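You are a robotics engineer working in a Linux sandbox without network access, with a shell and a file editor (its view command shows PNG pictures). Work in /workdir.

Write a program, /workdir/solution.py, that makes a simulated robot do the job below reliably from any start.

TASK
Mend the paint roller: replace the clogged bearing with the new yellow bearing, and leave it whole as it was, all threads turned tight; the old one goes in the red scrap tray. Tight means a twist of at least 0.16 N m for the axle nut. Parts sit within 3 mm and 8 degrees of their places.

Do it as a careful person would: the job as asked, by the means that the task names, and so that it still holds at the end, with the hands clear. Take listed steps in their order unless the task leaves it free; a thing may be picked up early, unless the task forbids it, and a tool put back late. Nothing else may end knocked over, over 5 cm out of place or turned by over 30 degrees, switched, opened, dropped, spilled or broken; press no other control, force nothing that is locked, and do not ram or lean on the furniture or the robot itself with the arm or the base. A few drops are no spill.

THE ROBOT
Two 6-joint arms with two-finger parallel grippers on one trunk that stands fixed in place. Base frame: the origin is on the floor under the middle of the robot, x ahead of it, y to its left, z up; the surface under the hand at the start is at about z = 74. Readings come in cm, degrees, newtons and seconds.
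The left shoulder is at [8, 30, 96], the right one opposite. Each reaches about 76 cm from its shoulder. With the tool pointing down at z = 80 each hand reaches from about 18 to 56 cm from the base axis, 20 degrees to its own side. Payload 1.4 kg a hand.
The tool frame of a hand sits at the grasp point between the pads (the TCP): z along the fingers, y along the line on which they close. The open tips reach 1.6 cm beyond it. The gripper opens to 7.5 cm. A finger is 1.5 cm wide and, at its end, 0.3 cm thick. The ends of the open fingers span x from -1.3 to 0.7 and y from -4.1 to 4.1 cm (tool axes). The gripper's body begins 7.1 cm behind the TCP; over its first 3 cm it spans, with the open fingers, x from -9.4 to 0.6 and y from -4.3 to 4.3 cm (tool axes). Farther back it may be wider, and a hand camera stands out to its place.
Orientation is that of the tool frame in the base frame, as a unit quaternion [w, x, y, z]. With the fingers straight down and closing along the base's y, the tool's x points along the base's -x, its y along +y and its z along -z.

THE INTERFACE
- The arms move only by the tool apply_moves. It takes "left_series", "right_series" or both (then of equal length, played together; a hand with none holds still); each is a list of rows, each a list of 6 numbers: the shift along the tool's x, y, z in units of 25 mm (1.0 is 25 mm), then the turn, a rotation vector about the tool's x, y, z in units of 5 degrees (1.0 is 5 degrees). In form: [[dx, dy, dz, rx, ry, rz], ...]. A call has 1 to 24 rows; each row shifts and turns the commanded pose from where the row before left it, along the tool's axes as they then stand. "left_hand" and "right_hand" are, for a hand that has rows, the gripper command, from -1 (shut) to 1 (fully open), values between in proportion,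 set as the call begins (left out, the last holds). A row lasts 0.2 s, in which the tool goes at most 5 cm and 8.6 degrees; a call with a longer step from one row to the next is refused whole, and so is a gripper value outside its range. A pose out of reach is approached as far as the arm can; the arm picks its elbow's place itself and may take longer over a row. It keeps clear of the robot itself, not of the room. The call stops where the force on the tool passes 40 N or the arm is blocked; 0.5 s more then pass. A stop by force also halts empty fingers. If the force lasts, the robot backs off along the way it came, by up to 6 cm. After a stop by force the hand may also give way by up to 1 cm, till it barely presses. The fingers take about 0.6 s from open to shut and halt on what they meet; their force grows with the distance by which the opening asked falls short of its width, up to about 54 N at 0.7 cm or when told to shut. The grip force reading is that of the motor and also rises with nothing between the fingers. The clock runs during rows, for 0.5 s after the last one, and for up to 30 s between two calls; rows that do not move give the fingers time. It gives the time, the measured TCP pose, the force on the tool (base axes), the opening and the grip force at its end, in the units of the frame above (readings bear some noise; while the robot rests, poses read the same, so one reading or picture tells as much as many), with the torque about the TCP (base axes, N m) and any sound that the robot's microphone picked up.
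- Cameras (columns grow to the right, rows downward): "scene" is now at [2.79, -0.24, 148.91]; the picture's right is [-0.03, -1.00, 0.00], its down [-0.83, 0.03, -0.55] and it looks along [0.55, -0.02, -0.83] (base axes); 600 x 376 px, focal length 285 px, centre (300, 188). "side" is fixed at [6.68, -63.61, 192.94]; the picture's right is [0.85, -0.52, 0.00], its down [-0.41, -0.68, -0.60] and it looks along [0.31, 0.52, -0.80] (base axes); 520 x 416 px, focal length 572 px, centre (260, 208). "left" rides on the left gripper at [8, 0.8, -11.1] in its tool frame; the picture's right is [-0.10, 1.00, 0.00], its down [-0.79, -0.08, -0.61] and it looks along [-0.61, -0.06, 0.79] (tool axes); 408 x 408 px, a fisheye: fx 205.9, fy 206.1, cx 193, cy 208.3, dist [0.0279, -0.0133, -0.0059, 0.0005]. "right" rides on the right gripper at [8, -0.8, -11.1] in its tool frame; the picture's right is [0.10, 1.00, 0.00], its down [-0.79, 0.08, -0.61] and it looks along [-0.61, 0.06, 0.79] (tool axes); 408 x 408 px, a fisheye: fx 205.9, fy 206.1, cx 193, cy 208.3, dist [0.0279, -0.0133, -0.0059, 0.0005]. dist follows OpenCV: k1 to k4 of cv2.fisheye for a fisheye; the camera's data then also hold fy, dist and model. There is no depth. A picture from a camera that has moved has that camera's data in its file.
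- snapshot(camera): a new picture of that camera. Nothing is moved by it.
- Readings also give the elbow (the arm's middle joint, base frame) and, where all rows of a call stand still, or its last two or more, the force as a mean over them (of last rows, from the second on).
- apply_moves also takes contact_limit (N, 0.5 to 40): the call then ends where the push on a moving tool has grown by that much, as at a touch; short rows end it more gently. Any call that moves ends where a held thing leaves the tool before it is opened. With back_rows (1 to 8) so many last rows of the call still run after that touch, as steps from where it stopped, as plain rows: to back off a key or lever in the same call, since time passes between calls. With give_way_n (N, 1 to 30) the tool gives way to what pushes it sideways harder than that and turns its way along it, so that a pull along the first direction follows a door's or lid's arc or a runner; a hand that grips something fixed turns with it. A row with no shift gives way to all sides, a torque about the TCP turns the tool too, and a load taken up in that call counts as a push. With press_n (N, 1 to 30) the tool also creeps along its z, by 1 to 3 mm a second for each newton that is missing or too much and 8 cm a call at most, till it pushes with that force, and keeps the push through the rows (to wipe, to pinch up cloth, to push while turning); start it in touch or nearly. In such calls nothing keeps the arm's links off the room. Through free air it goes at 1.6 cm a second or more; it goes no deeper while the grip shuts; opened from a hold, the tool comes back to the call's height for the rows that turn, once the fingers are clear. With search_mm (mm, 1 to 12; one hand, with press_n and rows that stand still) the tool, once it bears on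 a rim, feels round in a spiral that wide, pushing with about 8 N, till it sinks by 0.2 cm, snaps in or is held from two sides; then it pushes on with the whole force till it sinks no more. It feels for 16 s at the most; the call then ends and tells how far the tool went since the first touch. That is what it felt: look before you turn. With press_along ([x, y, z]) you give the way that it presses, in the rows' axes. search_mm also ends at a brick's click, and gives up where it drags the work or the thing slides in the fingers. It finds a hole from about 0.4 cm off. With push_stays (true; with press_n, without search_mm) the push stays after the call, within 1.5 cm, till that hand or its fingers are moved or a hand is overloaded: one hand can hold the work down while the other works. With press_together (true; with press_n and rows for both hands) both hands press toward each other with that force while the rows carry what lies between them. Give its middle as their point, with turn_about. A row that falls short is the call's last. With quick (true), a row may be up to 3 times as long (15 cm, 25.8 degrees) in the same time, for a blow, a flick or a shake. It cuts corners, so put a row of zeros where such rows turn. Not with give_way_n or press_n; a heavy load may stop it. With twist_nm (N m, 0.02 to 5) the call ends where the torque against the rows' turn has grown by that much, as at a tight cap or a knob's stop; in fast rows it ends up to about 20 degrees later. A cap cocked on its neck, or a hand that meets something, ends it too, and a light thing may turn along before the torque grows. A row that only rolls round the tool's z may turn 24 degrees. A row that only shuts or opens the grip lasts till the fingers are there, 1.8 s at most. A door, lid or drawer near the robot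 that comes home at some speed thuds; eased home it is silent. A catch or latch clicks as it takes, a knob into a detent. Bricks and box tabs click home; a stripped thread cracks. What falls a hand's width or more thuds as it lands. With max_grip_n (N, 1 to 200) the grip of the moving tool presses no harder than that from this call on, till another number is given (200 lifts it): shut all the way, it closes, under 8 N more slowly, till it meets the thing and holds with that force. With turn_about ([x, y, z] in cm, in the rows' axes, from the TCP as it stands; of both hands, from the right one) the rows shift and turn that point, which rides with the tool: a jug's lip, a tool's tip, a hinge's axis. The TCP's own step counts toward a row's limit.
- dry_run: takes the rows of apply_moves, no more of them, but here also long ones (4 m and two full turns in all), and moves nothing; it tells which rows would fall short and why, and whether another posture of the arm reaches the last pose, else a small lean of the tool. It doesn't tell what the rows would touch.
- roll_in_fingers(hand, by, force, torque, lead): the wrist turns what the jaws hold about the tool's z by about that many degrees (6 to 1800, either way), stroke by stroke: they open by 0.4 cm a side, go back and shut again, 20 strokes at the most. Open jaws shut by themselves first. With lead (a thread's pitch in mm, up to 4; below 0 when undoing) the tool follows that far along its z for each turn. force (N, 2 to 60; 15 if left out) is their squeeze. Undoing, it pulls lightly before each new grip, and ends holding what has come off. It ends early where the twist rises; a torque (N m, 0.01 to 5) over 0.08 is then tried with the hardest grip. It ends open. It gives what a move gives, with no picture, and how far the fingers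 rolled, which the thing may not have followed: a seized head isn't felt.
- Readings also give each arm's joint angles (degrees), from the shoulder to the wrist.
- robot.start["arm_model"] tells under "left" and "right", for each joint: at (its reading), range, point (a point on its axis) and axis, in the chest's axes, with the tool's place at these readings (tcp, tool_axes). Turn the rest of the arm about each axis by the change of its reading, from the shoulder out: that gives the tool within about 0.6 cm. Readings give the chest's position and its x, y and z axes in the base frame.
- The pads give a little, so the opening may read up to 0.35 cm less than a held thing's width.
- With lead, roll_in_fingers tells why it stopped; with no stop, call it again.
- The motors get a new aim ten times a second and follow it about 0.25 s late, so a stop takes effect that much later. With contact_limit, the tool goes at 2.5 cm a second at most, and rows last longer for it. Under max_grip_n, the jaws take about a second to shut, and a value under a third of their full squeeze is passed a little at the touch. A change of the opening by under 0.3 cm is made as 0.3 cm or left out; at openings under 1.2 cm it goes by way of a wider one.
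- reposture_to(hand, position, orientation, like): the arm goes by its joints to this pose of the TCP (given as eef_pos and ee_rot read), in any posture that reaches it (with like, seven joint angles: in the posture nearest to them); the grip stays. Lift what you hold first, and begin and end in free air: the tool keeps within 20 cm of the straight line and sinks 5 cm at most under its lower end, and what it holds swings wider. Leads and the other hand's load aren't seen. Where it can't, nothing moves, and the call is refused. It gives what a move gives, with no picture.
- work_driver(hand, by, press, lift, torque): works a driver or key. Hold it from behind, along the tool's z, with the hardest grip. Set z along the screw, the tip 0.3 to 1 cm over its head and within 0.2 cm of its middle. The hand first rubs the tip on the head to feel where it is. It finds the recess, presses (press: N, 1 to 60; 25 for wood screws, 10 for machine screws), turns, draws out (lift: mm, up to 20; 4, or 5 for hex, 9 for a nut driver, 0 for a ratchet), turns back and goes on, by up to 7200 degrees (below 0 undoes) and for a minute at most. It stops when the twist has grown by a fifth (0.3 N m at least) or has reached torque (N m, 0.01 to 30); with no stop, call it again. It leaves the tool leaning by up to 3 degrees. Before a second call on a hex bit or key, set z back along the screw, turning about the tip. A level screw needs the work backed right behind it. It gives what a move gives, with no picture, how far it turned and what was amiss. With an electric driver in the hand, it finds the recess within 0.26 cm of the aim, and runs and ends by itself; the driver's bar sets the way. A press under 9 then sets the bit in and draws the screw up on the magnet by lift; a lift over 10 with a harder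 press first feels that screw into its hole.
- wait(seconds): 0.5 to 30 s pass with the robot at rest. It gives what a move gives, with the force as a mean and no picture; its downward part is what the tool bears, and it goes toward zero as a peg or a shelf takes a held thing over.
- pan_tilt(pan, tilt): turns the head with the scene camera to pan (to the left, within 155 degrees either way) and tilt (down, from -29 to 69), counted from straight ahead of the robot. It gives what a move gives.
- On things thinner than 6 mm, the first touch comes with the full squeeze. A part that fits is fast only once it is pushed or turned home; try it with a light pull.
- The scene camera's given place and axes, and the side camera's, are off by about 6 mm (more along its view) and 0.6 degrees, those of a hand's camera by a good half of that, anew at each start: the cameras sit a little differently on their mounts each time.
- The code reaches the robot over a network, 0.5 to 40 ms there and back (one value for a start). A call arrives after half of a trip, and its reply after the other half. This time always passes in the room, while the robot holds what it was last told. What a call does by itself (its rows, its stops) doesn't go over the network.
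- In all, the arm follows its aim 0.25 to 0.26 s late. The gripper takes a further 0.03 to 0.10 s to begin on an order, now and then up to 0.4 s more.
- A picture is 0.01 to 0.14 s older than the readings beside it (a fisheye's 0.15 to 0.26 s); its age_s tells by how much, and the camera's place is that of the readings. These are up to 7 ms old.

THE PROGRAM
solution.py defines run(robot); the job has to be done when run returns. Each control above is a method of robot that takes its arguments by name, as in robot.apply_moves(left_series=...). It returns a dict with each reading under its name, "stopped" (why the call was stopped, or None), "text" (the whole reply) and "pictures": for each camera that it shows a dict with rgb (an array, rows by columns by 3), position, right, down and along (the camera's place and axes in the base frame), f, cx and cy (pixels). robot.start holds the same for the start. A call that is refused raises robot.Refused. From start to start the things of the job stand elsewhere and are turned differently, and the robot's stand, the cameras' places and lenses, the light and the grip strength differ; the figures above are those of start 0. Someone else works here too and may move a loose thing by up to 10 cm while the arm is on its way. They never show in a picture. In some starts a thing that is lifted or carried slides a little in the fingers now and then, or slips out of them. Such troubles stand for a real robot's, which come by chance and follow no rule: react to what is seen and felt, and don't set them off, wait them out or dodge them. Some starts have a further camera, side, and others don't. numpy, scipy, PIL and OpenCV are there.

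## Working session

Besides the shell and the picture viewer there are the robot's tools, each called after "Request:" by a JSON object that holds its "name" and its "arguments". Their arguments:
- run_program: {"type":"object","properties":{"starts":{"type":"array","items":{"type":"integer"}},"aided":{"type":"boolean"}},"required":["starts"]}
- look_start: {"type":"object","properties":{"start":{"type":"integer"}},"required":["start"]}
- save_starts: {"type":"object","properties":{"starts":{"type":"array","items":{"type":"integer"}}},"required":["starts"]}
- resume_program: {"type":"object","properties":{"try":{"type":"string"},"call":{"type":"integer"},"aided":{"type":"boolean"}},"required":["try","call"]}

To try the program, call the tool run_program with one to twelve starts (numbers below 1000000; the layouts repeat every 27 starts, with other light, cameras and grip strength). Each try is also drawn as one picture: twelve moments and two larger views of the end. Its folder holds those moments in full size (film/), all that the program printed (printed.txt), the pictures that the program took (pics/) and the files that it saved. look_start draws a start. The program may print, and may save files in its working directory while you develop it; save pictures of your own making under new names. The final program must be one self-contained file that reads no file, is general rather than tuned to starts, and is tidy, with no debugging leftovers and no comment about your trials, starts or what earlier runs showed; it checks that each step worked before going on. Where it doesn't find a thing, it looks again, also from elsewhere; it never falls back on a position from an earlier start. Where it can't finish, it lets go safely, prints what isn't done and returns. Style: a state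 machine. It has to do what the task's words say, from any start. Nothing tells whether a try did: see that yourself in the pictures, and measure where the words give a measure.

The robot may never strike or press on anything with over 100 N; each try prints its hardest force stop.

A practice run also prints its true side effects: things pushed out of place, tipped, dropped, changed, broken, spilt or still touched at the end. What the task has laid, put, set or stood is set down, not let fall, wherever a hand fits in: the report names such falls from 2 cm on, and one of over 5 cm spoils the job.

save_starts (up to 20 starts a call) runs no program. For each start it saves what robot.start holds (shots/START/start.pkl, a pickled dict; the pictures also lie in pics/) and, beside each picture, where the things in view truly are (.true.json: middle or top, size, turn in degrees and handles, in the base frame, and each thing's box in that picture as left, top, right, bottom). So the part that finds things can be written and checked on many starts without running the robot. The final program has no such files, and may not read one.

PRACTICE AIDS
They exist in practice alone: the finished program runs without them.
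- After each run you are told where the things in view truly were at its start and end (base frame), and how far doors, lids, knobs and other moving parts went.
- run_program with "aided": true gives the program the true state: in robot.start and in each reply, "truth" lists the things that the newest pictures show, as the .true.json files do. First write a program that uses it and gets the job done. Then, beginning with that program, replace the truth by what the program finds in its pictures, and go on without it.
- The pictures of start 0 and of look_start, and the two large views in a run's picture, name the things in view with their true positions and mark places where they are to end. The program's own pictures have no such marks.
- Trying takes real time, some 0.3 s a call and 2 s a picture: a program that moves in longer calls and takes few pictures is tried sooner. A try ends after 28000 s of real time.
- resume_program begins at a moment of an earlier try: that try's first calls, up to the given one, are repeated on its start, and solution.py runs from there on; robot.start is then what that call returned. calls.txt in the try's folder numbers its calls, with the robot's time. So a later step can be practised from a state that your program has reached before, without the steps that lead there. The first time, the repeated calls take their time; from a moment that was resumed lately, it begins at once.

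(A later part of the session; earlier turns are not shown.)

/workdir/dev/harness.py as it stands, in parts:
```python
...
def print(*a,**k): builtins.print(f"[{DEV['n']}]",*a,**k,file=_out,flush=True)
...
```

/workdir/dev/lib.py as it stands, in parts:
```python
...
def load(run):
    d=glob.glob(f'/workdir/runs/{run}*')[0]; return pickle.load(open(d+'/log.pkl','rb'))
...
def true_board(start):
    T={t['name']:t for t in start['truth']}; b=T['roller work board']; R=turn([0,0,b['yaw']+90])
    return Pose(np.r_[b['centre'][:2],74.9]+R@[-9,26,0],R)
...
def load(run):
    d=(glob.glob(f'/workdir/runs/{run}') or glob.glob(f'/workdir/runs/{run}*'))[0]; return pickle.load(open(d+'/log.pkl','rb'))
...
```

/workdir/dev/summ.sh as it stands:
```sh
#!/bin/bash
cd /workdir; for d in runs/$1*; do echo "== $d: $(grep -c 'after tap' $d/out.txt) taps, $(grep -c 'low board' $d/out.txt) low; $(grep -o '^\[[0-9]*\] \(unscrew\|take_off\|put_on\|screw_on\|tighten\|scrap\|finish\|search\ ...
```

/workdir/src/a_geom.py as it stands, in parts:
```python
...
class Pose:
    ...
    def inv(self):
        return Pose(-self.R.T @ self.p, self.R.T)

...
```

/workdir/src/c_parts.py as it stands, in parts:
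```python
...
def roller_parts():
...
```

View /tmp/m.png

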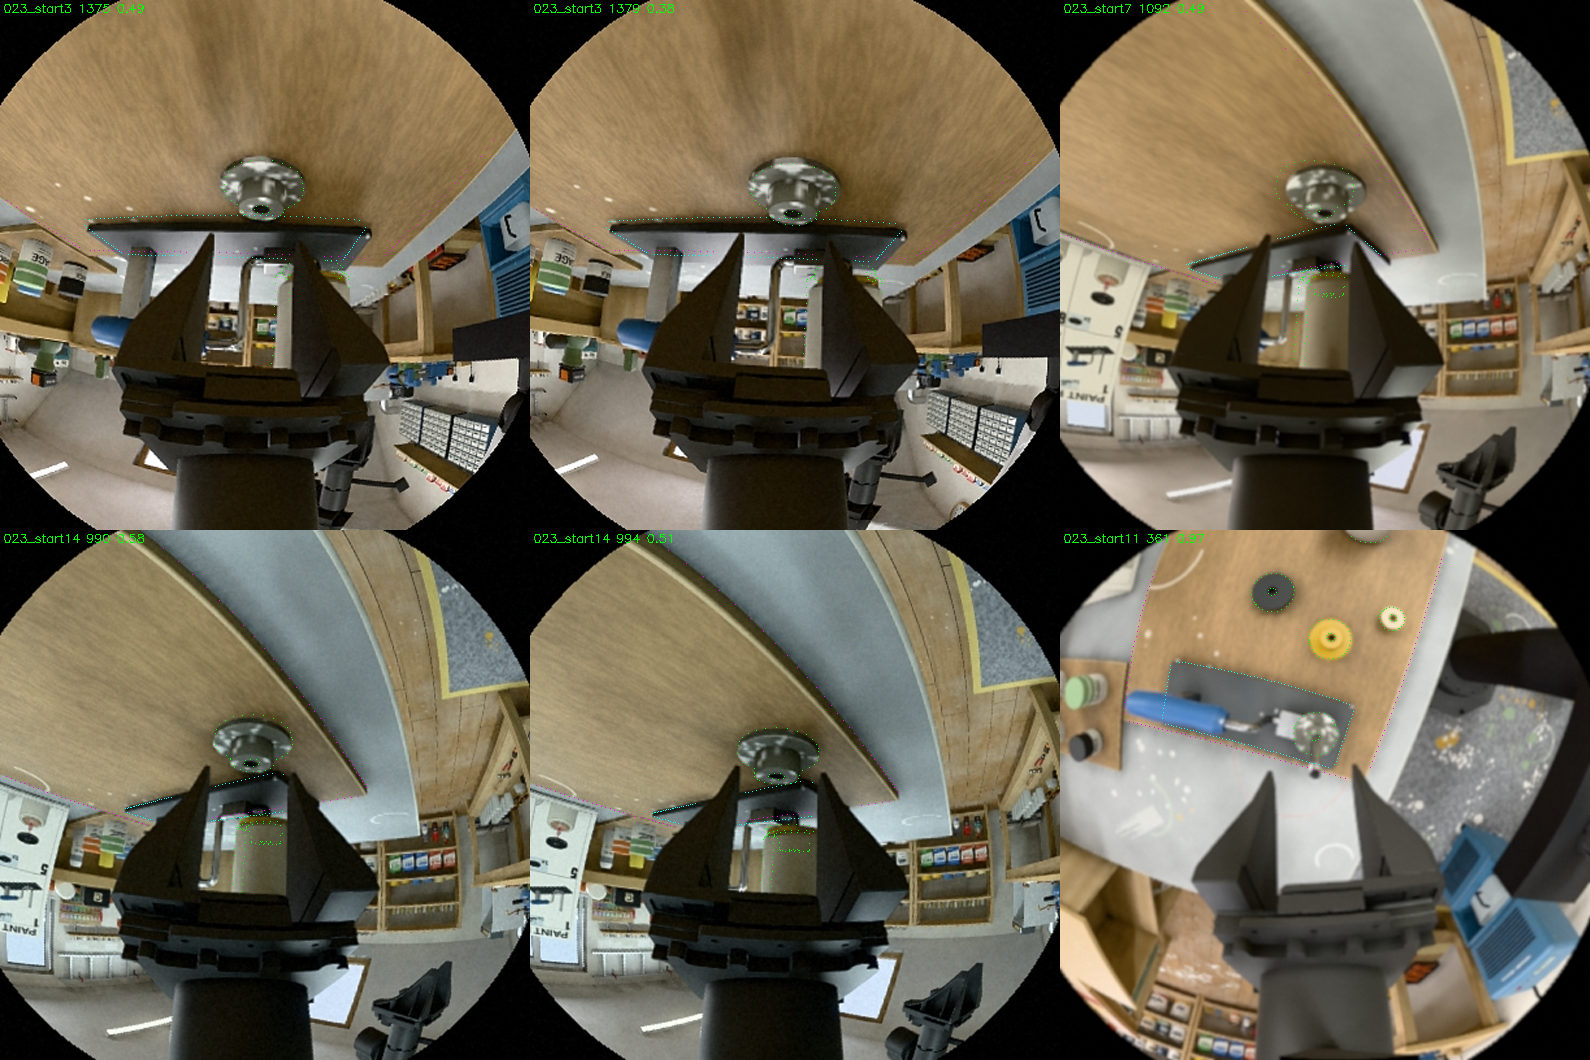

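```bash
cd /workdir && cat > /tmp/a.py <<'EOF'
exec(open('/workdir/dev/lib.py').read())
P=roller_parts()
for r,a,b in (('023_start9',523,536),('023_start13',215,226),('023_start11',188,192)):
    L=load(r); B=true_board(L['start']); C=[x for x in L['log'] if x[0]=='call']; print(r)
    for n in range(a,b+1):
        x=C[n-1]; rep=x[3]; s='right' if r.endswith('13') else 'left'
        t=[(B.inv(t['centre']),t['tilt']) for t in rep.get('truth',[]) if 'black end' in t['name']] if x[1]=='snapshot' else ''
        print(n,x[1],{k:v for k,v in x[2].items() if 'series' not in k},rep.get(s+'_width'),rep.get(s+'_finger_force'),rep.get(s+'_eef_pos'),t)
EOF
python3 /tmp/a.py | cut -c1-170; for d in runs/02[123]*; do grep -B3 -A4 "after shut_on.* w 4\.[3-7]" $d/out.txt | grep "shut_on\|let_go" | cut -c1-50,95-150| tr '\n' ' '; echo; done
```

```text
023_start9
523 snapshot {'camera': 'left'} None None None [(array([ 10.8, -14.3,   0.5]), 0)]
524 apply_moves {} 6.58 0.1 [53.68, 13.44, 77.62] 
525 apply_moves {} 6.58 0.0 [53.56, 13.43, 77.5] 
526 apply_moves {'left_hand': -1.0, 'max_grip_n': 20} 0.0 0.1 [53.8, 13.29, 77.83] 
527 apply_moves {} 0.0 0.1 [53.8, 13.29, 77.83] 
528 apply_moves {'left_hand': 0.76} 6.54 0.0 [53.73, 13.31, 77.89] 
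529 snapshot {'camera': 'scene'} None None None [(array([ 11. , -13.2,   0.5]), 0)]
530 apply_moves {'left_hand': 1.0} 7.46 0.0 [53.69, 13.3, 77.78] 
531 apply_moves {} 7.46 0.0 [53.74, 13.3, 80.63] 
532 apply_moves {} 7.46 0.0 [41.7, 16.04, 95.47] 
533 apply_moves {} 7.46 0.1 [39.77, 16.68, 96.57] 
534 wait {'seconds': 0.5} 7.46 0.1 [39.77, 16.68, 96.56] 
535 snapshot {'camera': 'left'} None None None [(array([ 11. , -13.2,   0.5]), 0)]
536 apply_moves {'left_hand': 0.76} 6.65 0.1 [39.52, 16.65, 96.5] 
023_start13
215 snapshot {'camera': 'right'} None None None [(array([-0.05,  0.02, 13.4 ]), 0)]
216 apply_moves {} 6.56 0.0 [46.62, -6.37, 89.93] 
217 apply_moves {} 6.56 0.1 [46.75, -6.34, 90.1] 
218 apply_moves {'right_hand': -1.0, 'max_grip_n': 20} 5.46 16.5 [46.67, -6.41, 89.9] 
219 apply_moves {} 5.46 16.8 [46.67, -6.41, 89.9] 
220 apply_moves {'right_hand': 0.76} 6.64 0.1 [46.68, -6.43, 89.9] 
221 snapshot {'camera': 'scene'} None None None [(array([ 0.09,  0.02, 13.4 ]), 0)]
222 apply_moves {'right_hand': 1.0} 7.5 0.0 [46.69, -6.44, 89.9] 
223 apply_moves {} 7.5 0.0 [46.61, -6.55, 92.83] 
224 apply_moves {} 7.5 0.2 [41.21, -16.89, 96.3] 
225 apply_moves {} 7.5 0.0 [38.06, -19.98, 96.16] 
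226 wait {'seconds': 0.5} 7.5 0.1 [38.06, -19.98, 96.16] 
023_start11
188 snapshot {'camera': 'left'} None None None [(array([ 0. ,  0.1, 13.4]), 0)]
189 apply_moves {} 6.59 0.0 [48.06, 33.45, 90.12] 
190 apply_moves {} 6.59 0.0 [48.0, 33.34, 89.81] 
191 apply_moves {'left_hand': -1.0, 'max_grip_n': 20} 4.59 17.7 [48.0, 33.41, 90.13] 
192 snapshot {'camera': 'scene'} None None None [(array([ 0. ,  0.1, 13.4]), 0)]
[190]     after shut_on tcp [-0.25  0.02 15.17] la0, 0.7] T [-0.03, 0.0, 0.01] w 4.52 16.7 [782]     after shut_on tcp [  8.86 -13.88   1.89] 0.3, -0.1] T [0.0, -0.01, 0.01] w 4.52 17.1 [784]  let_go [  9.09 -13.98   0.  ] [803]     after shut_on tcp [  9.12 -13.82   2.28], 2.0, 0.1] T [0.04, -0.06, 0.01] w 4.48 17.3 
[191]     after shut_on tcp [-0.2   0.05 15.16] la.5, 0.8] T [0.02, 0.02, -0.03] w 4.52 15.6 
[204]     after shut_on tcp [-0.02 -0.14 15.3 ] la3.8, 0.6] T [-0.02, -0.05, -0.05] w 4.4 15.9 [206]  let_go [ 0.03 -0.05 12.9 ] [218]     after shut_on tcp [-0.04 -0.28 15.19] la7, 0.6] T [-0.04, -0.01, 0.02] w 4.35 16.0 

[209]     after shut_on tcp [-0.29 -0.1  15.19] la0, 0.8] T [0.01, 0.03, 0.03] w 4.56 17.4 
[213]     after shut_on tcp [-0.32  0.14 15.4 ] la.3, 1.4] T [0.01, 0.05, 0.01] w 4.58 16.2 [215]  let_go [-0.05  0.17 12.9 ] [235]     after shut_on tcp [-0.22  0.31 15.37] la.1, -0.3] T [0.0, -0.04, 0.0] w 4.56 17.6 
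[203]     after shut_on tcp [ 0.1  -0.28 15.33] la3, 1.3] T [-0.02, 0.07, 0.01] w 4.36 16.5 [205]  let_go [ 0.07 -0.12 12.9 ] [259]     after shut_on tcp [-0.06 -0.23 15.32] la6, 1.7] T [0.0, 0.07, 0.0] w 4.38 17.4 
[198]     after shut_on tcp [-0.23  0.06 15.12] la.8, 0.1] T [-0.01, -0.01, 0.03] w 4.51 16.4 
[189]     after shut_on tcp [-0.32  0.04 15.15] la.2, -0.2] T [0.0, -0.01, 0.01] w 4.51 16.6 [660]     after shut_on tcp [  5.26 -20.41   2.32], 1.8, -0.7] T [0.0, -0.01, 0.01] w 4.45 16.8 
[194]     after shut_on tcp [-0.32  0.01 15.12] la0, 1.8] T [0.01, 0.03, 0.0] w 4.34 16.9 
[215]     after shut_on tcp [-0.22 -0.07 15.25] la0.2, 0.2] T [-0.01, 0.02, -0.01] w 4.55 16.3 
[193]     after shut_on tcp [-0.15  0.   15.22] la.5, -0.5] T [0.0, 0.0, 0.01] w 4.51 19.3 [529]     after shut_on tcp [  8.74 -13.77   2.38] -0.2, 0.1] T [0.02, 0.0, 0.06] w 4.51 19.8 
[179]     after shut_on tcp [-0.26 -0.06 15.16] la.3, 0.8] T [0.06, 0.05, 0.07] w 4.59 16.1 
[196]     after shut_on tcp [-0.28  0.1  15.07] la0.9, 0.9] T [0.02, -0.02, 0.02] w 4.54 19.4 [610]     after shut_on tcp [  0.76 -18.78   2.24], 2.8, 0.1] T [-0.05, -0.02, 0.01] w 4.32 17.0 
[185]     after shut_on tcp [-0.3  -0.01 15.14] la4, 0.6] T [0.02, -0.02, 0.04] w 4.62 16.5 
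[188]     after shut_on tcp [-0.42  0.02 15.11] la.4, -0.3] T [-0.02, 0.0, 0.05] w 4.58 18.2 [511]     after shut_on tcp [ 10.61 -14.02   2.03] -1.1, 2.5] T [0.02, 0.06, 0.01] w 4.58 20.1 [513]   let_go [ 10.75 -14.05   0.  ] [547]     after shut_on tcp [ 10.8  -12.87   2.14], 0.1, 2.3] T [-0.04, 0.05, -0.02] w 4.58 16.5 
```

```bash
cd /workdir && dev/summ.sh 023 0 | cut -c1-330; awk '/screw_on/{c=1} c' runs/023_start14/out.txt | grep -v "settle\|low board" | sed 's/lag \[.* \([-0-9. ]\{3,5\}\)\] F/lag6 \1 F/' | cut -c1-150 | awk '/scrap/{exit} 1' | head -75
```

```text
== runs/023_start1: 0 taps, 1 low; 25se 28un 194ta 226ta 298ta 310se 328ta 338se 347ta 357se 375ta 385se 403ta 
== runs/023_start11: 0 taps, 2 low; 26se 29un 179ta 198se 198ta 256ta 305ta 356ta 368se 368ta 380se 380ta 392se 392ta 
== runs/023_start13: 0 taps, 3 low; 26se 29un 190ta 227se 227ta 276ta 376se 389ta 401se 414ta 426se 439ta 
== runs/023_start14: 5 taps, 6 low; 25se 28un 186ta 215ta 281ta 338ta 369pu 450pu 527pu 580pu 704pu 746sc 766ti 821sc 933ti 959sc 1012se 1012sc 1058se 1058sc 1102fi 
== runs/023_start15: 19 taps, 6 low; 25se 28un 176ta 206ta 249ta 282ta 315pu 454pu 537pu 548se 551pu 607pu 713pu 814sc 834ti 888sc 997ti 1041sc 1109fi 
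== runs/023_start3: 8 taps, 14 low; 26se 29un 182ta 211ta 261ta 298ta 330pu 400pu 620pu 720pu 774pu 846sc 868ti 922sc 932ti 990sc 1001ti 1054sc 1080ti 1145sc 1191ti 1250sc 1314ti 1340sc 1407se 1407sc 1457se 1457sc 1506fi 
== runs/023_start4: 0 taps, 3 low; 25se 28un 200ta 234ta 358ta 370se 370ta 380se 380ta 390se 390ta 400se 400ta 
== runs/023_start5: 5 taps, 7 low; 25se 28un 180ta 211ta 271ta 310ta 344pu 399pu 468pu 514pu 563pu 595sc 635ti 688sc 761ti 815sc 830ti 885sc 908ti 964sc 972ti 987sc 1049fi 
== runs/023_start6: 0 taps, 4 low; 26se 29un 164ta 196ta 293ta 306se 306ta 318se 318ta 330se 330ta 342se 342ta 
== runs/023_start7: 6 taps, 9 low; 25se 28un 184ta 213ta 266ta 302ta 333pu 410pu 523pu 535se 538pu 596pu 669pu 714sc 762ti 818sc 863ti 918sc 939ti 1004sc 1042ti 1061sc 1116se 1116sc 1169fi 
== runs/023_start8: 0 taps, 3 low; 26se 29un 171ta 202ta 289se 354se 402se 450se 
== runs/023_start9: 18 taps, 14 low; 26se 29un 174ta 205ta 249ta 283ta 319pu 372pu 441pu 498pu 535se 535pu 717pu 809sc 934ti 972sc 1023fi 
[746] screw_on
[747]     after turn_wrist tcp [-0.15  0.16 16.85] lag6 -0.7 F [4.9, -0.5, 1.9] T [0.08, 0.03, 0.1] w 2.59 16.8
[749]      fit nut [-0.05  0.02 14.72] tilt 0.0 moved [-0.05  0.    0.01] agree 0.98 col 1.00 | err [-0.05  0.02 -0.03] tilt 0 foot 14.8
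[751]     after turn_wrist tcp [ 0.18 -0.18 17.64] lag6 0.3 F [7.5, -2.1, 2.1] T [-0.05, -0.01, -0.01] w 3.81 0.1
[756]     after shut_on tcp [-0.23 -0.15 16.83] lag6 0.  F [1.3, 0.2, -0.2] T [0.01, 0.0, -0.02] w 2.59 27.1
[758]     after turn_wrist tcp [-0.14  0.24 16.71] lag6 -0.9 F [-2.6, 0.1, 1.0] T [0.06, -0.12, 0.08] w 2.56 26.9
[760]     after turn_wrist tcp [-0.03 -0.11 17.33] lag6 0.5 F [-1.0, 0.1, -0.4] T [-0.03, 0.01, -0.04] w 3.87 0.0
[765]     after shut_on tcp [-0.18 -0.1  16.65] lag6 0.2 F [-0.9, 0.7, -0.4] T [0.05, -0.05, -0.01] w 2.43 28.2
[766] STOPPED stopped in row 3 (left hand): the torque grew by the amount asked; the commanded pose is now the measured one
[766] tighten
[770]      fit nut [-0.06 -0.01 14.66] tilt 0.0 moved [-0.01 -0.03 -0.  ] agree 0.89 col 0.99 | err [-0.06 -0.01 -0.09] tilt 0 foot 14.7
[772]     after turn_wrist tcp [-0.09 -0.05 17.27] lag6 -0.7 F [3.4, -0.1, 1.5] T [0.07, 0.02, 0.1] w 3.84 0.1
[777]     after shut_on tcp [-0.19 -0.01 16.63] lag6 -0.2 F [-2.9, 0.5, 1.1] T [-0.07, -0.06, -0.01] w 2.5 46.2
[778]     after turn_wrist tcp [-0.2  -0.12 16.65] lag6 -0.8 F [1.4, -0.1, 0.0] T [0.03, 0.05, 0.06] w 2.5 46.0
[779]     after turn_wrist tcp [-0.2  -0.07 16.66] lag6 -0.9 F [3.1, 0.4, 0.6] T [0.06, 0.07, 0.06] w 2.5 46.2
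[780]     after turn_wrist tcp [-0.21 -0.09 16.65] lag6 -1.  F [0.4, 0.0, 0.8] T [0.1, 0.09, 0.07] w 2.5 45.8
[781]     after turn_wrist tcp [-0.21 -0.1  16.65] lag6 -0.9 F [0.6, 0.8, 0.7] T [0.03, 0.11, 0.08] w 2.5 45.6
[782]     after turn_wrist tcp [-0.2  -0.07 16.65] lag6 -1.1 F [1.2, -0.4, -1.1] T [0.12, 0.07, 0.06] w 2.5 45.9
[783]     after turn_wrist tcp [-0.21 -0.08 16.65] lag6 -0.9 F [1.6, -0.9, 0.2] T [0.12, 0.07, 0.08] w 2.5 45.3
[784]     after turn_wrist tcp [-0.21 -0.05 16.65] lag6 -0.9 F [2.2, -0.2, 0.8] T [0.21, 0.03, 0.05] w 2.5 46.1
[785]     after turn_wrist tcp [-0.21 -0.05 16.64] lag6 -0.8 F [2.6, -0.5, 0.0] T [0.2, 0.04, 0.08] w 2.5 45.6
[786]     after turn_wrist tcp [-0.21 -0.07 16.64] lag6 -1.1 F [2.4, -0.2, -0.4] T [0.17, 0.03, 0.1] w 2.5 45.5
[787]     after turn_wrist tcp [-0.21 -0.06 16.64] lag6 -0.8 F [2.1, -1.1, 0.2] T [0.13, 0.08, 0.09] w 2.5 45.8
[788]     after turn_wrist tcp [-0.21 -0.07 16.64] lag6 -1.1 F [2.1, -0.5, -0.4] T [0.16, 0.05, 0.05] w 2.5 45.6
[789]     after turn_wrist tcp [-0.21 -0.08 16.64] lag6 -0.8 F [2.9, 0.3, 0.6] T [0.13, 0.05, 0.09] w 2.5 45.7
[790]     after turn_wrist tcp [-0.21 -0.07 16.64] lag6 -1.1 F [1.4, -0.7, -1.3] T [0.16, 0.07, 0.1] w 2.5 45.5
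[791]     after turn_wrist tcp [-0.21 -0.04 16.64] lag6 -1.  F [2.5, -1.0, -0.6] T [0.18, 0.04, 0.09] w 2.5 45.3
[792]     after turn_wrist tcp [-0.22 -0.08 16.64] lag6 -1.1 F [1.8, -0.1, 0.6] T [0.09, 0.06, 0.08] w 2.5 45.1
[793]     after turn_wrist tcp [-0.21 -0.07 16.64] lag6 -0.8 F [2.3, -0.7, 0.2] T [0.1, 0.05, 0.1] w 2.5 44.3
[794]     after turn_wrist tcp [-0.21 -0.08 16.64] lag6 -1.1 F [2.0, 0.7, -0.8] T [0.11, 0.03, 0.09] w 2.5 45.7
[795]     after turn_wrist tcp [-0.21 -0.07 16.63] lag6 -0.8 F [2.6, 0.0, 0.5] T [0.18, 0.01, 0.12] w 2.5 45.5
[796]     after turn_wrist tcp [-0.19  0.02 16.65] lag6 -0.8 F [5.2, -1.3, -0.5] T [0.21, -0.01, 0.09] w 2.5 45.6
[797]     after turn_wrist tcp [-0.22 -0.08 16.64] lag6 -1.1 F [0.8, 0.1, 0.6] T [0.08, 0.0, 0.08] w 2.5 45.5
[798]     after turn_wrist tcp [-0.22 -0.08 16.64] lag6 -0.8 F [-0.4, 0.3, -0.2] T [0.13, -0.03, 0.05] w 2.5 45.2
[799]     after turn_wrist tcp [-0.22 -0.07 16.64] lag6 -1.1 F [1.7, 0.3, 0.0] T [0.12, -0.07, 0.03] w 2.5 44.9
[800]     after turn_wrist tcp [-0.21 -0.04 16.64] lag6 -0.9 F [2.9, -1.0, 0.6] T [0.14, -0.07, 0.09] w 2.46 45.0
[801]     after turn_wrist tcp [-0.22 -0.03 16.64] lag6 -0.9 F [1.7, -0.7, 0.1] T [0.08, -0.09, 0.1] w 2.46 45.0
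[802]     after turn_wrist tcp [-0.21 -0.03 16.64] lag6 -0.7 F [2.7, -0.4, -0.3] T [0.15, -0.12, 0.07] w 2.46 45.0
[803]     after turn_wrist tcp [-0.22 -0.05 16.64] lag6 -1.1 F [4.7, 0.1, 0.7] T [0.01, -0.1, 0.08] w 2.46 44.2
[804]     after turn_wrist tcp [-0.22 -0.01 16.66] lag6 -0.8 F [6.5, -0.6, 1.2] T [-0.05, 0.05, 0.1] w 2.46 43.8
[805]     after turn_wrist tcp [-0.23  0.01 16.64] lag6 -0.9 F [4.4, -0.3, 1.1] T [0.04, -0.04, 0.04] w 2.46 44.0
[806]     after turn_wrist tcp [-0.24 -0.03 16.66] lag6 -0.8 F [4.6, -0.4, 0.2] T [0.0, -0.08, 0.07] w 2.46 44.4
[807]     after turn_wrist tcp [-0.24  0.01 16.63] lag6 -0.8 F [-1.8, 0.1, -1.2] T [0.08, -0.19, 0.06] w 2.46 43.9
[808]     after turn_wrist tcp [-0.25 -0.01 16.63] lag6 -1.1 F [0.1, 0.2, -0.4] T [-0.02, -0.14, 0.06] w 2.46 43.8
[809]     after turn_wrist tcp [-0.25 -0.02 16.64] lag6 -1.  F [0.9, 0.1, 0.0] T [0.0, -0.16, 0.12] w 2.46 43.0
[810]     after turn_wrist tcp [-0.25 -0.02 16.64] lag6 -0.7 F [2.2, -0.6, 0.1] T [-0.03, -0.13, 0.1] w 2.43 43.9
[811]     after turn_wrist tcp [-0.25  0.01 16.64] lag6 -0.9 F [3.8, -0.8, 1.5] T [0.12, -0.24, 0.09] w 2.43 43.2
[812]     after turn_wrist tcp [-0.26 -0.01 16.61] lag6 -0.9 F [-4.8, -0.4, -1.4] T [0.18, -0.39, 0.07] w 2.43 43.3
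[813]     after turn_wrist tcp [-0.26  0.02 16.62] lag6 -0.8 F [-2.7, 0.1, -1.9] T [0.11, -0.31, 0.09] w 2.43 43.0
[814]     after turn_wrist tcp [-0.25  0.04 16.62] lag6 -1.  F [-1.5, -0.4, 0.6] T [0.11, -0.31, 0.07] w 2.43 42.3
[815]     after turn_wrist tcp [-0.25  0.02 16.62] lag6 -1.  F [0.7, 0.0, -0.4] T [0.19, -0.29, 0.08] w 2.43 42.9
[816]     after turn_wrist tcp [-0.24  0.05 16.63] lag6 -0.9 F [5.6, -1.2, 1.7] T [0.12, 0.05, 0.09] w 2.43 42.8
[817]     after turn_wrist tcp [-0.25  0.07 16.63] lag6 -0.7 F [0.9, -0.8, -0.2] T [0.06, -0.07, 0.1] w 2.43 42.5
[818]     after turn_wrist tcp [-0.24  0.01 16.62] lag6 -1.  F [0.7, -1.3, -0.9] T [0.08, -0.06, 0.08] w 2.43 42.6
[819]     after turn_wrist tcp [-0.25  0.04 16.62] lag6 -0.7 F [-2.2, 0.6, -1.7] T [0.02, -0.03, 0.08] w 2.43 42.0
[820]     after turn_wrist tcp [-0.26  0.01 16.62] lag6 -1.  F [-3.0, 0.6, -1.3] T [-0.06, 0.05, 0.07] w 2.43 42.7
[821]     after turn_wrist tcp [-0.26  0.01 16.62] lag6 -1.  F [-0.5, -0.2, -0.5] T [-0.05, 0.05, 0.07] w 2.43 42.2
[821] screw_on
[823]     after turn_wrist tcp [ 0.19 -0.14 17.6 ] lag6 0.  F [4.0, -0.9, 0.4] T [-0.03, -0.06, -0.01] w 3.84 0.0
[826]     after shut_on tcp [-0.14 -0.03 16.67] lag6 -0.1 F [-0.9, 0.0, -0.6] T [0.0, -0.03, -0.01] w 2.5 27.6
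[828]     after turn_wrist tcp [-0.11  0.08 16.58] lag6 -1.1 F [4.5, -0.4, 1.9] T [0.18, -0.29, 0.07] w 2.46 27.8
[830]      fit nut [-0.06 -0.01 14.6 ] tilt 0.0 moved [-0.   -0.   -0.02] agree 0.97 col 1.00 | err [-0.06 -0.01 -0.05] tilt 0 foot 14.7
[832]     after turn_wrist tcp [-0.05 -0.26 17.25] lag6 0.1 F [-1.4, -0.2, 0.6] T [-0.07, 0.0, -0.07] w 3.84 0.1
[835]     after shut_on tcp [-0.19 -0.09 16.64] lag6 -0.1 F [1.3, -0.8, 1.8] T [0.06, 0.03, -0.04] w 2.59 27.5
[837]     after turn_wrist tcp [-0.16  0.29 16.56] lag6 -0.9 F [1.2, -0.3, 2.4] T [0.13, -0.25, 0.05] w 2.59 27.4
[839]     after turn_wrist tcp [-0.09 -0.31 17.26] lag6 -0.2 F [-2.6, 0.6, -2.1] T [-0.06, -0.04, -0.09] w 3.9 0.1
[843]     after shut_on tcp [-0.25 -0.22 16.67] lag6 0.  F [-0.1, 0.2, 0.0] T [0.01, 0.02, -0.05] w 2.59 27.4
[845]     after turn_wrist tcp [-0.17  0.37 16.58] lag6 -1.  F [0.4, 0.4, 1.7] T [0.05, -0.01, 0.05] w 2.59 27.1
[847]     after turn_wrist tcp [ 0.18 -0.24 17.4 ] lag6 0.2 F [0.1, -0.6, -0.3] T [-0.06, -0.01, -0.07] w 3.87 0.1
[851]     after shut_on tcp [-0.2  -0.12 16.55] lag6 -0.1 F [-0.6, -0.9, 0.0] T [0.07, -0.02, 0.03] w 2.43 27.2
[853]     after turn_wrist tcp [-0.21  0.32 16.47] lag6 -1.1 F [-1.2, 1.8, 0.1] T [-0.05, 0.09, 0.05] w 2.43 27.5
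[855]      fit nut [-0.05 -0.02 14.44] tilt 0.0 moved [ 0.02 -0.02 -0.01] agree 0.95 col 1.00 | err [-0.05 -0.02 -0.01] tilt 0 foot 14.5
[857]     after turn_wrist tcp [ 0.03 -0.21 17.47] lag6 -0.1 F [0.0, -0.6, -0.3] T [-0.03, -0.05, -0.06] w 3.84 0.1
[861]     after shut_on tcp [-0.25 -0.23 16.43] lag6 0.  F [2.2, 0.6, 0.9] T [0.01, 0.01, -0.04] w 2.56 27.1
[863]     after turn_wrist tcp [-0.16  0.45 16.37] lag6 -0.9 F [-4.3, 0.6, 0.3] T [0.18, -0.3, 0.01] w 2.56 26.8
```

```bash
cd /workdir && for s in 3 5 7 9 14 15; do echo "== $s"; awk '/screw_on/{c=1} c' runs/023_start$s/out.txt | awk '/scrap/{exit} 1' > /tmp/s.txt; grep "STOPPED" /tmp/s.txt | sed 's/.*row \([0-9]*\).*/r\1/' | tr '\n' ' '; echo; grep "fit nut" /tmp/s.txt | sed 's/.*nut \[ *[-0-9.]* *[-0-9.]* *\([0-9.]*\) *\].*foot \(.*\)/\1:\2/' | tr '\n' ' '; echo; tac /tmp/s.txt | awk '/tighten/{exit} 1' | tac | grep turn_wrist | sed 's/.*T \[[^,]*,[^,]*, \([^]]*\)\] w \([0-9.]*\).*/\1/' | tr '\n' ' '; echo; done; python3 - <<'EOF'
import pickle
L=pickle.load(open('/workdir/runs/023_start14/log.pkl','rb')); C=[x for x in L['log'] if x[0]=='call']
print([t for t in C[-1][3].get('truth',[]) if 'nut' in t['name']])
for x in C[::-1]:
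    if x[1]=='snapshot':
        t=[t for t in x[3].get('truth',[]) if 'nut' in t['name']]
        if t: print(t); break
EOF
```

```text
== 3
r4 r15 r9 r3 r3 r15 
14.72:14.8 14.67:14.7 14.67:14.7 14.65:14.7 14.61:14.6 14.6:14.6 14.54:14.5 14.44:14.4 14.39:14.4 14.23:14.2 14.12:14.1 
-0.02 0.15 0.25 0.2 0.28 0.27 0.29 0.31 0.31 0.38 
== 5
r6 r9 r4 r15 r7 
14.7:14.8 14.54:14.6 14.49:14.6 14.44:14.5 14.27:14.3 14.12:14.2 14.11:14.2 14.11:14.2 14.06:14.1 14.07:14.1 14.06:14.0 
-0.06 0.24 0.32 0.47 
== 7
r3 r10 r10 r6 
14.7:14.8 14.55:14.6 14.48:14.6 14.43:14.5 14.28:14.3 14.27:14.3 14.22:14.3 14.21:14.3 14.16:14.2 14.07:14.1 
-0.03 0.24 0.33 0.36 0.37 
== 9
r15 
14.7:14.8 14.55:14.6 14.39:14.5 14.23:14.3 14.08:14.1 14.01:14.1 
-0.06 0.09 0.08 0.04 0.01 0.08 0.11 0.21 0.2 0.21 0.23 0.24 0.3 0.32 0.28 0.33 0.33 0.34 0.29 0.32 0.35 0.32 0.33 0.36 0.47 
== 14
r3 r7 
14.72:14.8 14.66:14.7 14.6:14.7 14.44:14.5 14.28:14.3 14.13:14.2 14.02:14.0 
-0.01 0.02 0.18 0.37 
== 15
r4 r19 
14.72:14.8 14.66:14.7 14.6:14.7 14.46:14.5 14.29:14.4 14.12:14.2 14.02:14.1 
-0.04 0.13 0.17 0.24 0.24 0.25 0.31 0.35 0.32 0.28 0.3 0.29 0.2 0.19 0.18 0.16 0.13 0.13 0.05 0.05 0.0 0.0 0.07 0.12 0.16 0.24 0.32 0.34 0.34 0.35 0.32 0.38 
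[{'name': 'axle nut', 'centre': [48.0, 23.0, 89.7], 'size': [2.7, 2.7, 1.5], 'yaw': -94.0, 'tilt': 0, 'foot_top_z': [88.9, 90.4]}]
[{'name': 'axle nut', 'centre': [48.0, 23.0, 89.7], 'size': [2.7, 2.7, 1.5], 'yaw': -94.0, 'tilt': 0, 'foot_top_z': [88.9, 90.4]}]
```

```bash
cd /workdir && for s in 9 15 3; do echo "== $s"; awk '/put_on/{c=1} c' runs/023_start$s/out.txt | awk '/screw_on/{exit} 1' > /tmp/s.txt; grep -B1 -A1 "after tap" /tmp/s.txt | grep -v "^--\|low board" | sed 's/lag.* F/F/; s/T \[.*//; s/moved \[[^]]*\]//' | tr -s ' ' | paste - - - | sed 's/fit//g; s/after tap part/TAP/; s/agree//g; s/col [0-9.]*//g' | cut -c1-270; done
```

```text
== 9
[356]  new bearing [-0.18 -0.11 15.5 ] tilt 0.2  0.98  | err [-0.18 -0.01 -0.05] tilt 1 foot 15.5	[357] TAP [-0.19 0.02 14.61] F [-1.3, 0.7, -0.1] 	[359]  new bearing [-0.25 -0.08 14.63] tilt 1.1  0.98  | err [-0.13 0.02 -0.02] tilt 2 foot 14.6
[428]  core [-0.01 -0.02 5.18] tilt 0.6  0.81  | err [ 0.14 0.01 -0.13] tilt 1 foot 5.3	[429] TAP [-0.16 0.01 4.12] F [-3.5, -0.2, 0.3] 	[431]  core [-0.17 -0.01 4.17] tilt 0.6  0.74  | err [ 0.08 0.02 -0.14] tilt 0 foot 4.3
[485]  sleeve [-0.1 -0.01 13.78] tilt 0.4  0.72  | err [-0.02 0.02 -0.08] tilt 1 foot 13.8	[486] TAP [-0.31 0.1 12.75] F [-1.6, -0.9, -0.1] 	[488]  sleeve [-0.3 0.01 12.68] tilt 1.9  0.86  | err [-0.04 0.04 -0.17] tilt 2 foot 12.7
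[567]  end bearing [ 0.02 0.02 15.56] tilt 0.1  0.93  | err [-0.28 0.02 0.11] tilt 0 foot 15.5	[568] TAP [ 0.01 0.08 15.34] F [-3.3, 0.0, 4.2] 	[570]  end bearing [ 0. 0.05 15.4 ] tilt 0.7  0.96  | err [-0.19 0.05 0.05] tilt 1 foot 15.3
[586]  end bearing [-0.02 -0.06 15.57] tilt 0.5  0.96  | err [-0.32 0.05 0.12] tilt 0 foot 15.4	[587] TAP [-0.01 -0.01 15.34] F [-3.4, 0.2, 3.7] 	[589]  end bearing [-0.04 -0.02 15.41] tilt 1.0  0.95  | err [-0.23 0.08 0.06] tilt 1 foot 15.3
[601]  end bearing [ 0.06 -0.01 15.55] tilt 0.2  0.96  | err [-0.24 0.09 0.1 ] tilt 1 foot 15.4	[602] TAP [ 0.04 -0.01 15.37] F [-2.6, 0.7, 4.5] 	[604]  end bearing [ 0.04 -0.01 15.43] tilt 0.7  0.96  | err [-0.25 0.09 0.08] tilt 0 foot 15.3
[613]  end bearing [ 0.02 0.03 15.5 ] tilt 0.3  0.96  | err [-0.28 0.03 0.15] tilt 1 foot 15.3	[614] TAP [ 0.04 0.01 15.41] F [-3.8, 0.0, 3.0] 	[616]  end bearing [ 0.03 0.04 15.46] tilt 0.9  0.96  | err [-0.26 0.14 0.11] tilt 0 foot 15.3
[625]  end bearing [-0.05 -0.06 15.49] tilt 0.2  0.95  | err [-0.35 0.04 0.14] tilt 1 foot 15.3	[626] TAP [-0.05 -0.04 15.41] F [-3.1, 0.0, 3.9] 	[628]  end bearing [-0.04 -0.05 15.46] tilt 0.6  0.95  | err [-0.34 0.05 0.11] tilt 0 foot 15.3
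[631]  end bearing [ 0.08 -0.09 15.54] tilt 0.2  0.96  | err [-0.32 0.11 0.19] tilt 1 foot 15.3	[632] TAP [ 0.12 -0.1 15.38] F [-4.9, 0.1, 4.5] 	[634]  end bearing [ 0.16 -0.07 15.44] tilt 0.5  0.98  | err [-0.33 0.03 0.09] tilt 0 foot 15.3
[642]  end bearing [-0.03 0.07 15.51] tilt 0.4  1.00  | err [-0.32 0.07 0.16] tilt 0 foot 15.4	[643] TAP [-0.01 0.07 15.41] F [-3.1, 0.5, 3.6] 	[645]  end bearing [-0.02 0.08 15.44] tilt 0.9  1.00  | err [-0.31 0.08 0.09] tilt 0 foot 15.3
[659]  end bearing [-0.03 -0.13 15.58] tilt 0.5  0.98  | err [-0.34 0.07 0.13] tilt 1 foot 15.4	[660] TAP [-0.02 -0.14 15.35] F [-4.6, 0.2, 2.8] 	[662]  end bearing [-0.01 -0.13 15.41] tilt 0.9  0.98  | err [-0.3 0.08 0.06] tilt 1 foot 15.3
[670]  end bearing [ 0.16 0.02 15.56] tilt 0.1  1.00  | err [-0.34 0.11 0.11] tilt 0 foot 15.4	[671] TAP [ 0.14 0. 15.36] F [-4.8, -0.3, 3.2] 	[673]  end bearing [ 0.16 0.02 15.41] tilt 0.9  1.00  | err [-0.33 0.12 0.06] tilt 1 foot 15.3
[678]  end bearing [-0.13 0. 15.4 ] tilt 0.1  0.98  | err [-0.33 0.1 0.05] tilt 0 foot 15.3	[679] TAP [-0.3 0.05 14.49] F [-1.9, -0.2, 0.4] 	[681]  end bearing [-0.29 0.04 14.48] tilt 1.9  0.69  | err [-0.28 0.04 0.03] tilt 1 foot 14.4
[746]  nut [-0.05 -0.05 15.46] tilt 0.3  0.95  | err [-0.25 0.06 0.11] tilt 1 foot 15.3	[747] TAP [-0.04 -0.02 15.37] F [-3.8, -1.4, 3.4] 	[749]  nut [-0.02 -0. 15.41] tilt 0.4  0.95  | err [-0.22 0.1 0.06] tilt 1 foot 15.3
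[769]  nut [-0.04 0.09 15.59] tilt 0.2  0.97  | err [-0.24 0.09 0.04] tilt 1 foot 15.5	[770] TAP [-0.06 0.1 15.3 ] F [-5.0, 0.4, 1.9] 	[772]  nut [-0.05 0.1 15.38] tilt 0.5  0.97  | err [-0.24 0.1 0.03] tilt 1 foot 15.3
[780]  nut [-0.06 -0.09 15.47] tilt 0.7  0.97  | err [-0.26 0.12 0.02] tilt 1 foot 15.4	[781] TAP [-0.07 -0.05 15.32] F [-4.9, 0.2, 3.7] 	[783]  nut [-0.07 -0.08 15.36] tilt 0.7  0.97  | err [-0.26 0.13 0.01] tilt 1 foot 15.3
[787]  nut [ 0.04 0.07 15.5 ] tilt 0.1  0.97  | err [-0.26 0.08 0.05] tilt 1 foot 15.4	[788] TAP [ 0.01 0.02 15.3 ] F [-3.0, -0.1, 3.7] 	[790]  nut [ 0.03 0.07 15.36] tilt 0.4  0.97  | err [-0.26 0.07 0.01] tilt 1 foot 15.3
[806]  nut [-0.15 0.02 15.53] tilt 0.3  1.00  | err [-0.25 0.02 0.08] tilt 1 foot 15.5	[807] TAP [-0.25 -0.01 14.77] F [-5.0, 0.3, 0.2] 	[809]  nut [-0.26 0.02 14.81] tilt 0.7  1.00  | err [-0.25 0.03 0.06] tilt 0 foot 14.8
== 15
[344]  new bearing [ 0.03 0.06 15.47] tilt 0.5  1.00  | err [-0.18 -0.05 0.02] tilt 0 foot 15.5	[345] TAP [-0.09 -0.06 15.19] F [-1.7, 1.9, 2.7] 	[347]  new bearing [-0.01 0.06 15.24] tilt 0.4  0.98  | err [-0.11 -0.05 -0.01] tilt 1 foot 15.2
[357]  new bearing [ 0.03 0.09 15.52] tilt 0.2  0.98  | err [-0.17 -0.01 -0.03] tilt 1 foot 15.5	[358] TAP [-0.06 0.1 15.19] F [-4.0, 1.0, 1.5] 	[360]  new bearing [-0.01 0.09 15.23] tilt 0.9  0.97  | err [-0.1 -0.01 -0.02] tilt 2 foot 15.1
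[384]  new bearing [ 0.06 0.11 15.66] tilt 0.8  1.00  | err [-0.14 0.02 0.01] tilt 2 foot 15.5	[385] TAP [-0.05 0.13 15.24] F [-4.4, 1.7, 2.4] 	[387]  new bearing [ 0.01 0.12 15.28] tilt 1.1  0.97  | err [-0.17 0.02 0.03] tilt 3 foot 15.1
[396]  new bearing [ 0.06 0.09 15.47] tilt 0.6  0.97  | err [-0.14 0. 0.02] tilt 2 foot 15.3	[397] TAP [-0.05 0.05 15.23] F [-3.0, 0.6, 3.3] 	[399]  new bearing [ 0.01 0.11 15.3 ] tilt 0.9  0.97  | err [-0.18 0.02 0.05] tilt 2 foot 15.1
[407]  new bearing [-0.04 0.12 15.51] tilt 0.4  0.97  | err [-0.14 0.03 0.06] tilt 2 foot 15.4	[408] TAP [-0.15 0.08 15.17] F [-3.6, 1.6, 2.1] 	[410]  new bearing [-0.06 0.08 15.22] tilt 0.8  0.98  | err [-0.15 -0.01 0.07] tilt 2 foot 15.1
[417]  new bearing [ 0.09 0.06 15.61] tilt 0.3  0.97  | err [-0.21 -0.04 0.06] tilt 2 foot 15.5	[418] TAP [-0.03 0.1 15.21] F [-4.0, 1.4, 3.2] 	[420]  new bearing [ 0.04 0.07 15.31] tilt 0.6  0.96  | err [-0.15 -0.03 0.06] tilt 2 foot 15.1
[428]  new bearing [ 0.06 0.2 15.61] tilt 0.6  0.93  | err [-0.15 0. 0.06] tilt 2 foot 15.4	[429] TAP [-0.04 0.19 15.25] F [-4.4, 1.0, 3.3] 	[431]  new bearing [-0. 0.15 15.3 ] tilt 1.1  0.95  | err [-0.09 -0.03 0.05] tilt 3 foot 15.1
[438]  new bearing [-0.05 -0.07 15.49] tilt 0.4  0.96  | err [-0.15 0.04 0.04] tilt 2 foot 15.3	[439] TAP [-0.28 -0.1 14.57] F [-1.3, 1.3, -0.3] 	[441]  new bearing [-0.19 -0.01 14.56] tilt 1.4  0.96  | err [-0.17 -0.01 0.01] tilt 3 foot 14.4
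[498]  core [ 0.01 -0.06 4.87] tilt 0.5  0.82  | err [-0.01 -0.02 -0.15] tilt 1 foot 4.9	[499] TAP [-0.11 -0.01 4.14] F [-3.9, 0.4, 1.5] 	[501]  core [-0.11 -0.06 4.14] tilt 0.6  0.68  | err [-0. 0.09 -0.18] tilt 1 foot 4.2
[587]  sleeve [ 0.35 -0.1 13.81] tilt 0.4  0.76  | err [-0.08 0.02 -0.14] tilt 1 foot 13.9	[588] TAP [ 0.15 -0.12 12.95] F [-0.8, 0.4, 1.5] 	[590]  sleeve [ 0.16 -0.09 12.92] tilt 1.1  0.80  | err [-0.15 -0. -0.13] tilt 2 foot 12.9
[674]  end bearing [-0.07 0.02 15.56] tilt 0.5  0.98  | err [-0.17 0.03 0.01] tilt 0 foot 15.6	[675] TAP [-0.24 -0.01 14.55] F [-1.4, 0.0, -0.1] 	[677]  end bearing [-0.22 0.07 14.55] tilt 1.3  0.76  | err [-0.21 0.07 -0. ] tilt 1 foot 14.5
[740]  nut [ 0.01 0.06 15.57] tilt 0.4  0.95  | err [-0.3 0.06 0.02] tilt 0 foot 15.5	[741] TAP [-0. 0.08 15.34] F [-2.8, 0.6, 3.6] 	[743]  nut [ 0.01 0.07 15.38] tilt 0.1  1.00  | err [-0.18 0.07 0.03] tilt 1 foot 15.3
[753]  nut [ 0.03 0.03 15.58] tilt 0.3  0.93  | err [-0.28 0.03 0.03] tilt 1 foot 15.5	[754] TAP [-0.01 -0.01 15.31] F [-2.7, 0.7, 4.2] 	[756]  nut [ 0.03 0.02 15.36] tilt 0.2  1.00  | err [-0.17 0.02 0.01] tilt 1 foot 15.3
[760]  nut [ 0. 0.01 15.38] tilt 0.2  1.00  | err [-0.2 0.01 0.03] tilt 1 foot 15.3	[761] TAP [ 0.02 0.09 15.32] F [-5.4, 0.6, 2.6] 	[763]  nut [ 0.03 0.03 15.33] tilt 0.1  1.00  | err [-0.17 0.03 -0.02] tilt 1 foot 15.3
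[766]  nut [ 0.02 0.06 15.38] tilt 0.2  1.00  | err [-0.18 0.06 0.03] tilt 1 foot 15.3	[767] TAP [-0.01 0.06 15.25] F [-2.0, 0.8, 3.6] 	[769]  nut [ 0.03 0.1 15.33] tilt 0.4  1.00  | err [-0.16 0.1 -0.02] tilt 2 foot 15.3
[777]  nut [-0.1 -0.02 15.51] tilt 0.5  1.00  | err [-0.2 0.08 0.06] tilt 1 foot 15.5	[778] TAP [-0.15 0.05 15.03] F [-3.2, 0.7, 1.5] 	[780]  nut [-0.14 0.01 15.04] tilt 1.0  1.00  | err [-0.23 0.11 -0.01] tilt 3 foot 15.0
[791]  nut [ 0.07 -0.04 15.43] tilt 0.5  0.95  | err [-0.22 0.06 -0.02] tilt 2 foot 15.4	[792] TAP [ 0.04 -0.09 15.28] F [-2.4, 1.2, 3.3] 	[794]  nut [ 0.08 -0.05 15.3 ] tilt 0.7  1.00  | err [-0.21 0.06 -0.05] tilt 3 foot 15.2
[798]  nut [-0.03 0.11 15.46] tilt 0.1  1.00  | err [-0.23 0.01 0.01] tilt 2 foot 15.4	[799] TAP [-0.09 0.01 15. ] F [-2.0, 0.8, 1.5] 	[801]  nut [-0.08 0.04 15.03] tilt 1.0  0.98  | err [-0.17 0.04 -0.02] tilt 4 foot 15.0
[811]  nut [-0.07 -0.06 15.45] tilt 0.0  1.00  | err [-0.17 0.04 -0.1 ] tilt 2 foot 15.4	[812] TAP [-0.13 -0.06 14.95] F [-3.7, 1.2, 1.6] 	[814]  nut [-0.09 -0.02 14.98] tilt 1.2  1.00  | err [-0.18 0.07 -0.07] tilt 4 foot 15.0
== 3
[385]  new bearing [ 0.02 -0.04 15.52] tilt 1.6  1.00  | err [-0.06 0.05 0.07] tilt 2 foot 15.3	[386] TAP [-0.19 0.03 14.73] F [-1.3, 0.7, 1.0] 	[388]  new bearing [-0.12 -0.03 14.82] tilt 2.6  1.00  | err [-0.08 0.05 0.06] tilt 3 foot 14.6
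[475]  core [-0.24 0.16 5.08] tilt 1.3  0.81  | err [ 0.06 -0. -0.14] tilt 1 foot 5.2	[476] TAP [-0.33 0.14 4.54] F [-3.7, 0.9, 2.0] 	[478]  core [-0.33 0.19 4.59] tilt 2.0  0.82  | err [ 0.03 0.02 -0.13] tilt 2 foot 4.7
[514]  core [-0.4 -0.13 5.11] tilt 1.3  0.87  | err [ 0.01 -0.02 -0.11] tilt 1 foot 5.2	[515] TAP [-0.53 0.05 4.54] F [-2.6, -0.3, 1.7] 	[517]  core [-0.51 -0.07 4.57] tilt 1.9  0.85  | err [ 0.05 0.03 -0.15] tilt 2 foot 4.7
[560]  core [-0.25 -0.16 5.12] tilt 1.0  0.88  | err [ 0.04 0.06 -0.2 ] tilt 1 foot 5.3	[561] TAP [-0.3 -0.15 4.5 ] F [-4.3, 1.3, 1.7] 	[563]  core [-0.3 -0.14 4.56] tilt 1.6  0.84  | err [ 0.05 0.06 -0.16] tilt 1 foot 4.7
[606]  core [-0.15 -0.01 5.1 ] tilt 1.3  0.89  | err [ 0.06 0.05 -0.22] tilt 1 foot 5.2	[607] TAP [-0.18 0.08 4.31] F [-2.4, 0.7, 1.4] 	[609]  core [-0.19 0.01 4.34] tilt 2.1  0.79  | err [ 0.08 0.05 -0.18] tilt 2 foot 4.4
[695]  sleeve [-0.05 -0.01 13.77] tilt 0.3  0.71  | err [-0.06 0.06 -0.08] tilt 1 foot 13.8	[696] TAP [-0.25 0.02 12.79] F [0.0, 0.5, -0.3] 	[698]  sleeve [-0.22 -0.01 12.79] tilt 1.4  0.68  | err [-0.01 0.04 -0.16] tilt 3 foot 12.8
[758]  end bearing [-0.04 -0.08 15.64] tilt 0.5  0.96  | err [-0.15 0.12 0.09] tilt 1 foot 15.5	[759] TAP [-0.2 -0.06 14.52] F [-5.1, 1.9, -1.3] 	[761]  end bearing [-0.2 -0.04 14.52] tilt 1.6  0.75  | err [-0.19 0.05 0.07] tilt 1 foot 14.4
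[843]  nut [-0.1 -0.06 15.37] tilt 2.3  0.97  | err [-0.17 0.02 0.02] tilt 3 foot 15.3	[844] TAP [-0.19 0.01 14.72] F [-4.6, 1.9, -0.5] 	[846]  nut [-0.23 -0.03 14.8 ] tilt 2.7  0.87  | err [-0.19 0.06 0.04] tilt 0 foot 14.8
```

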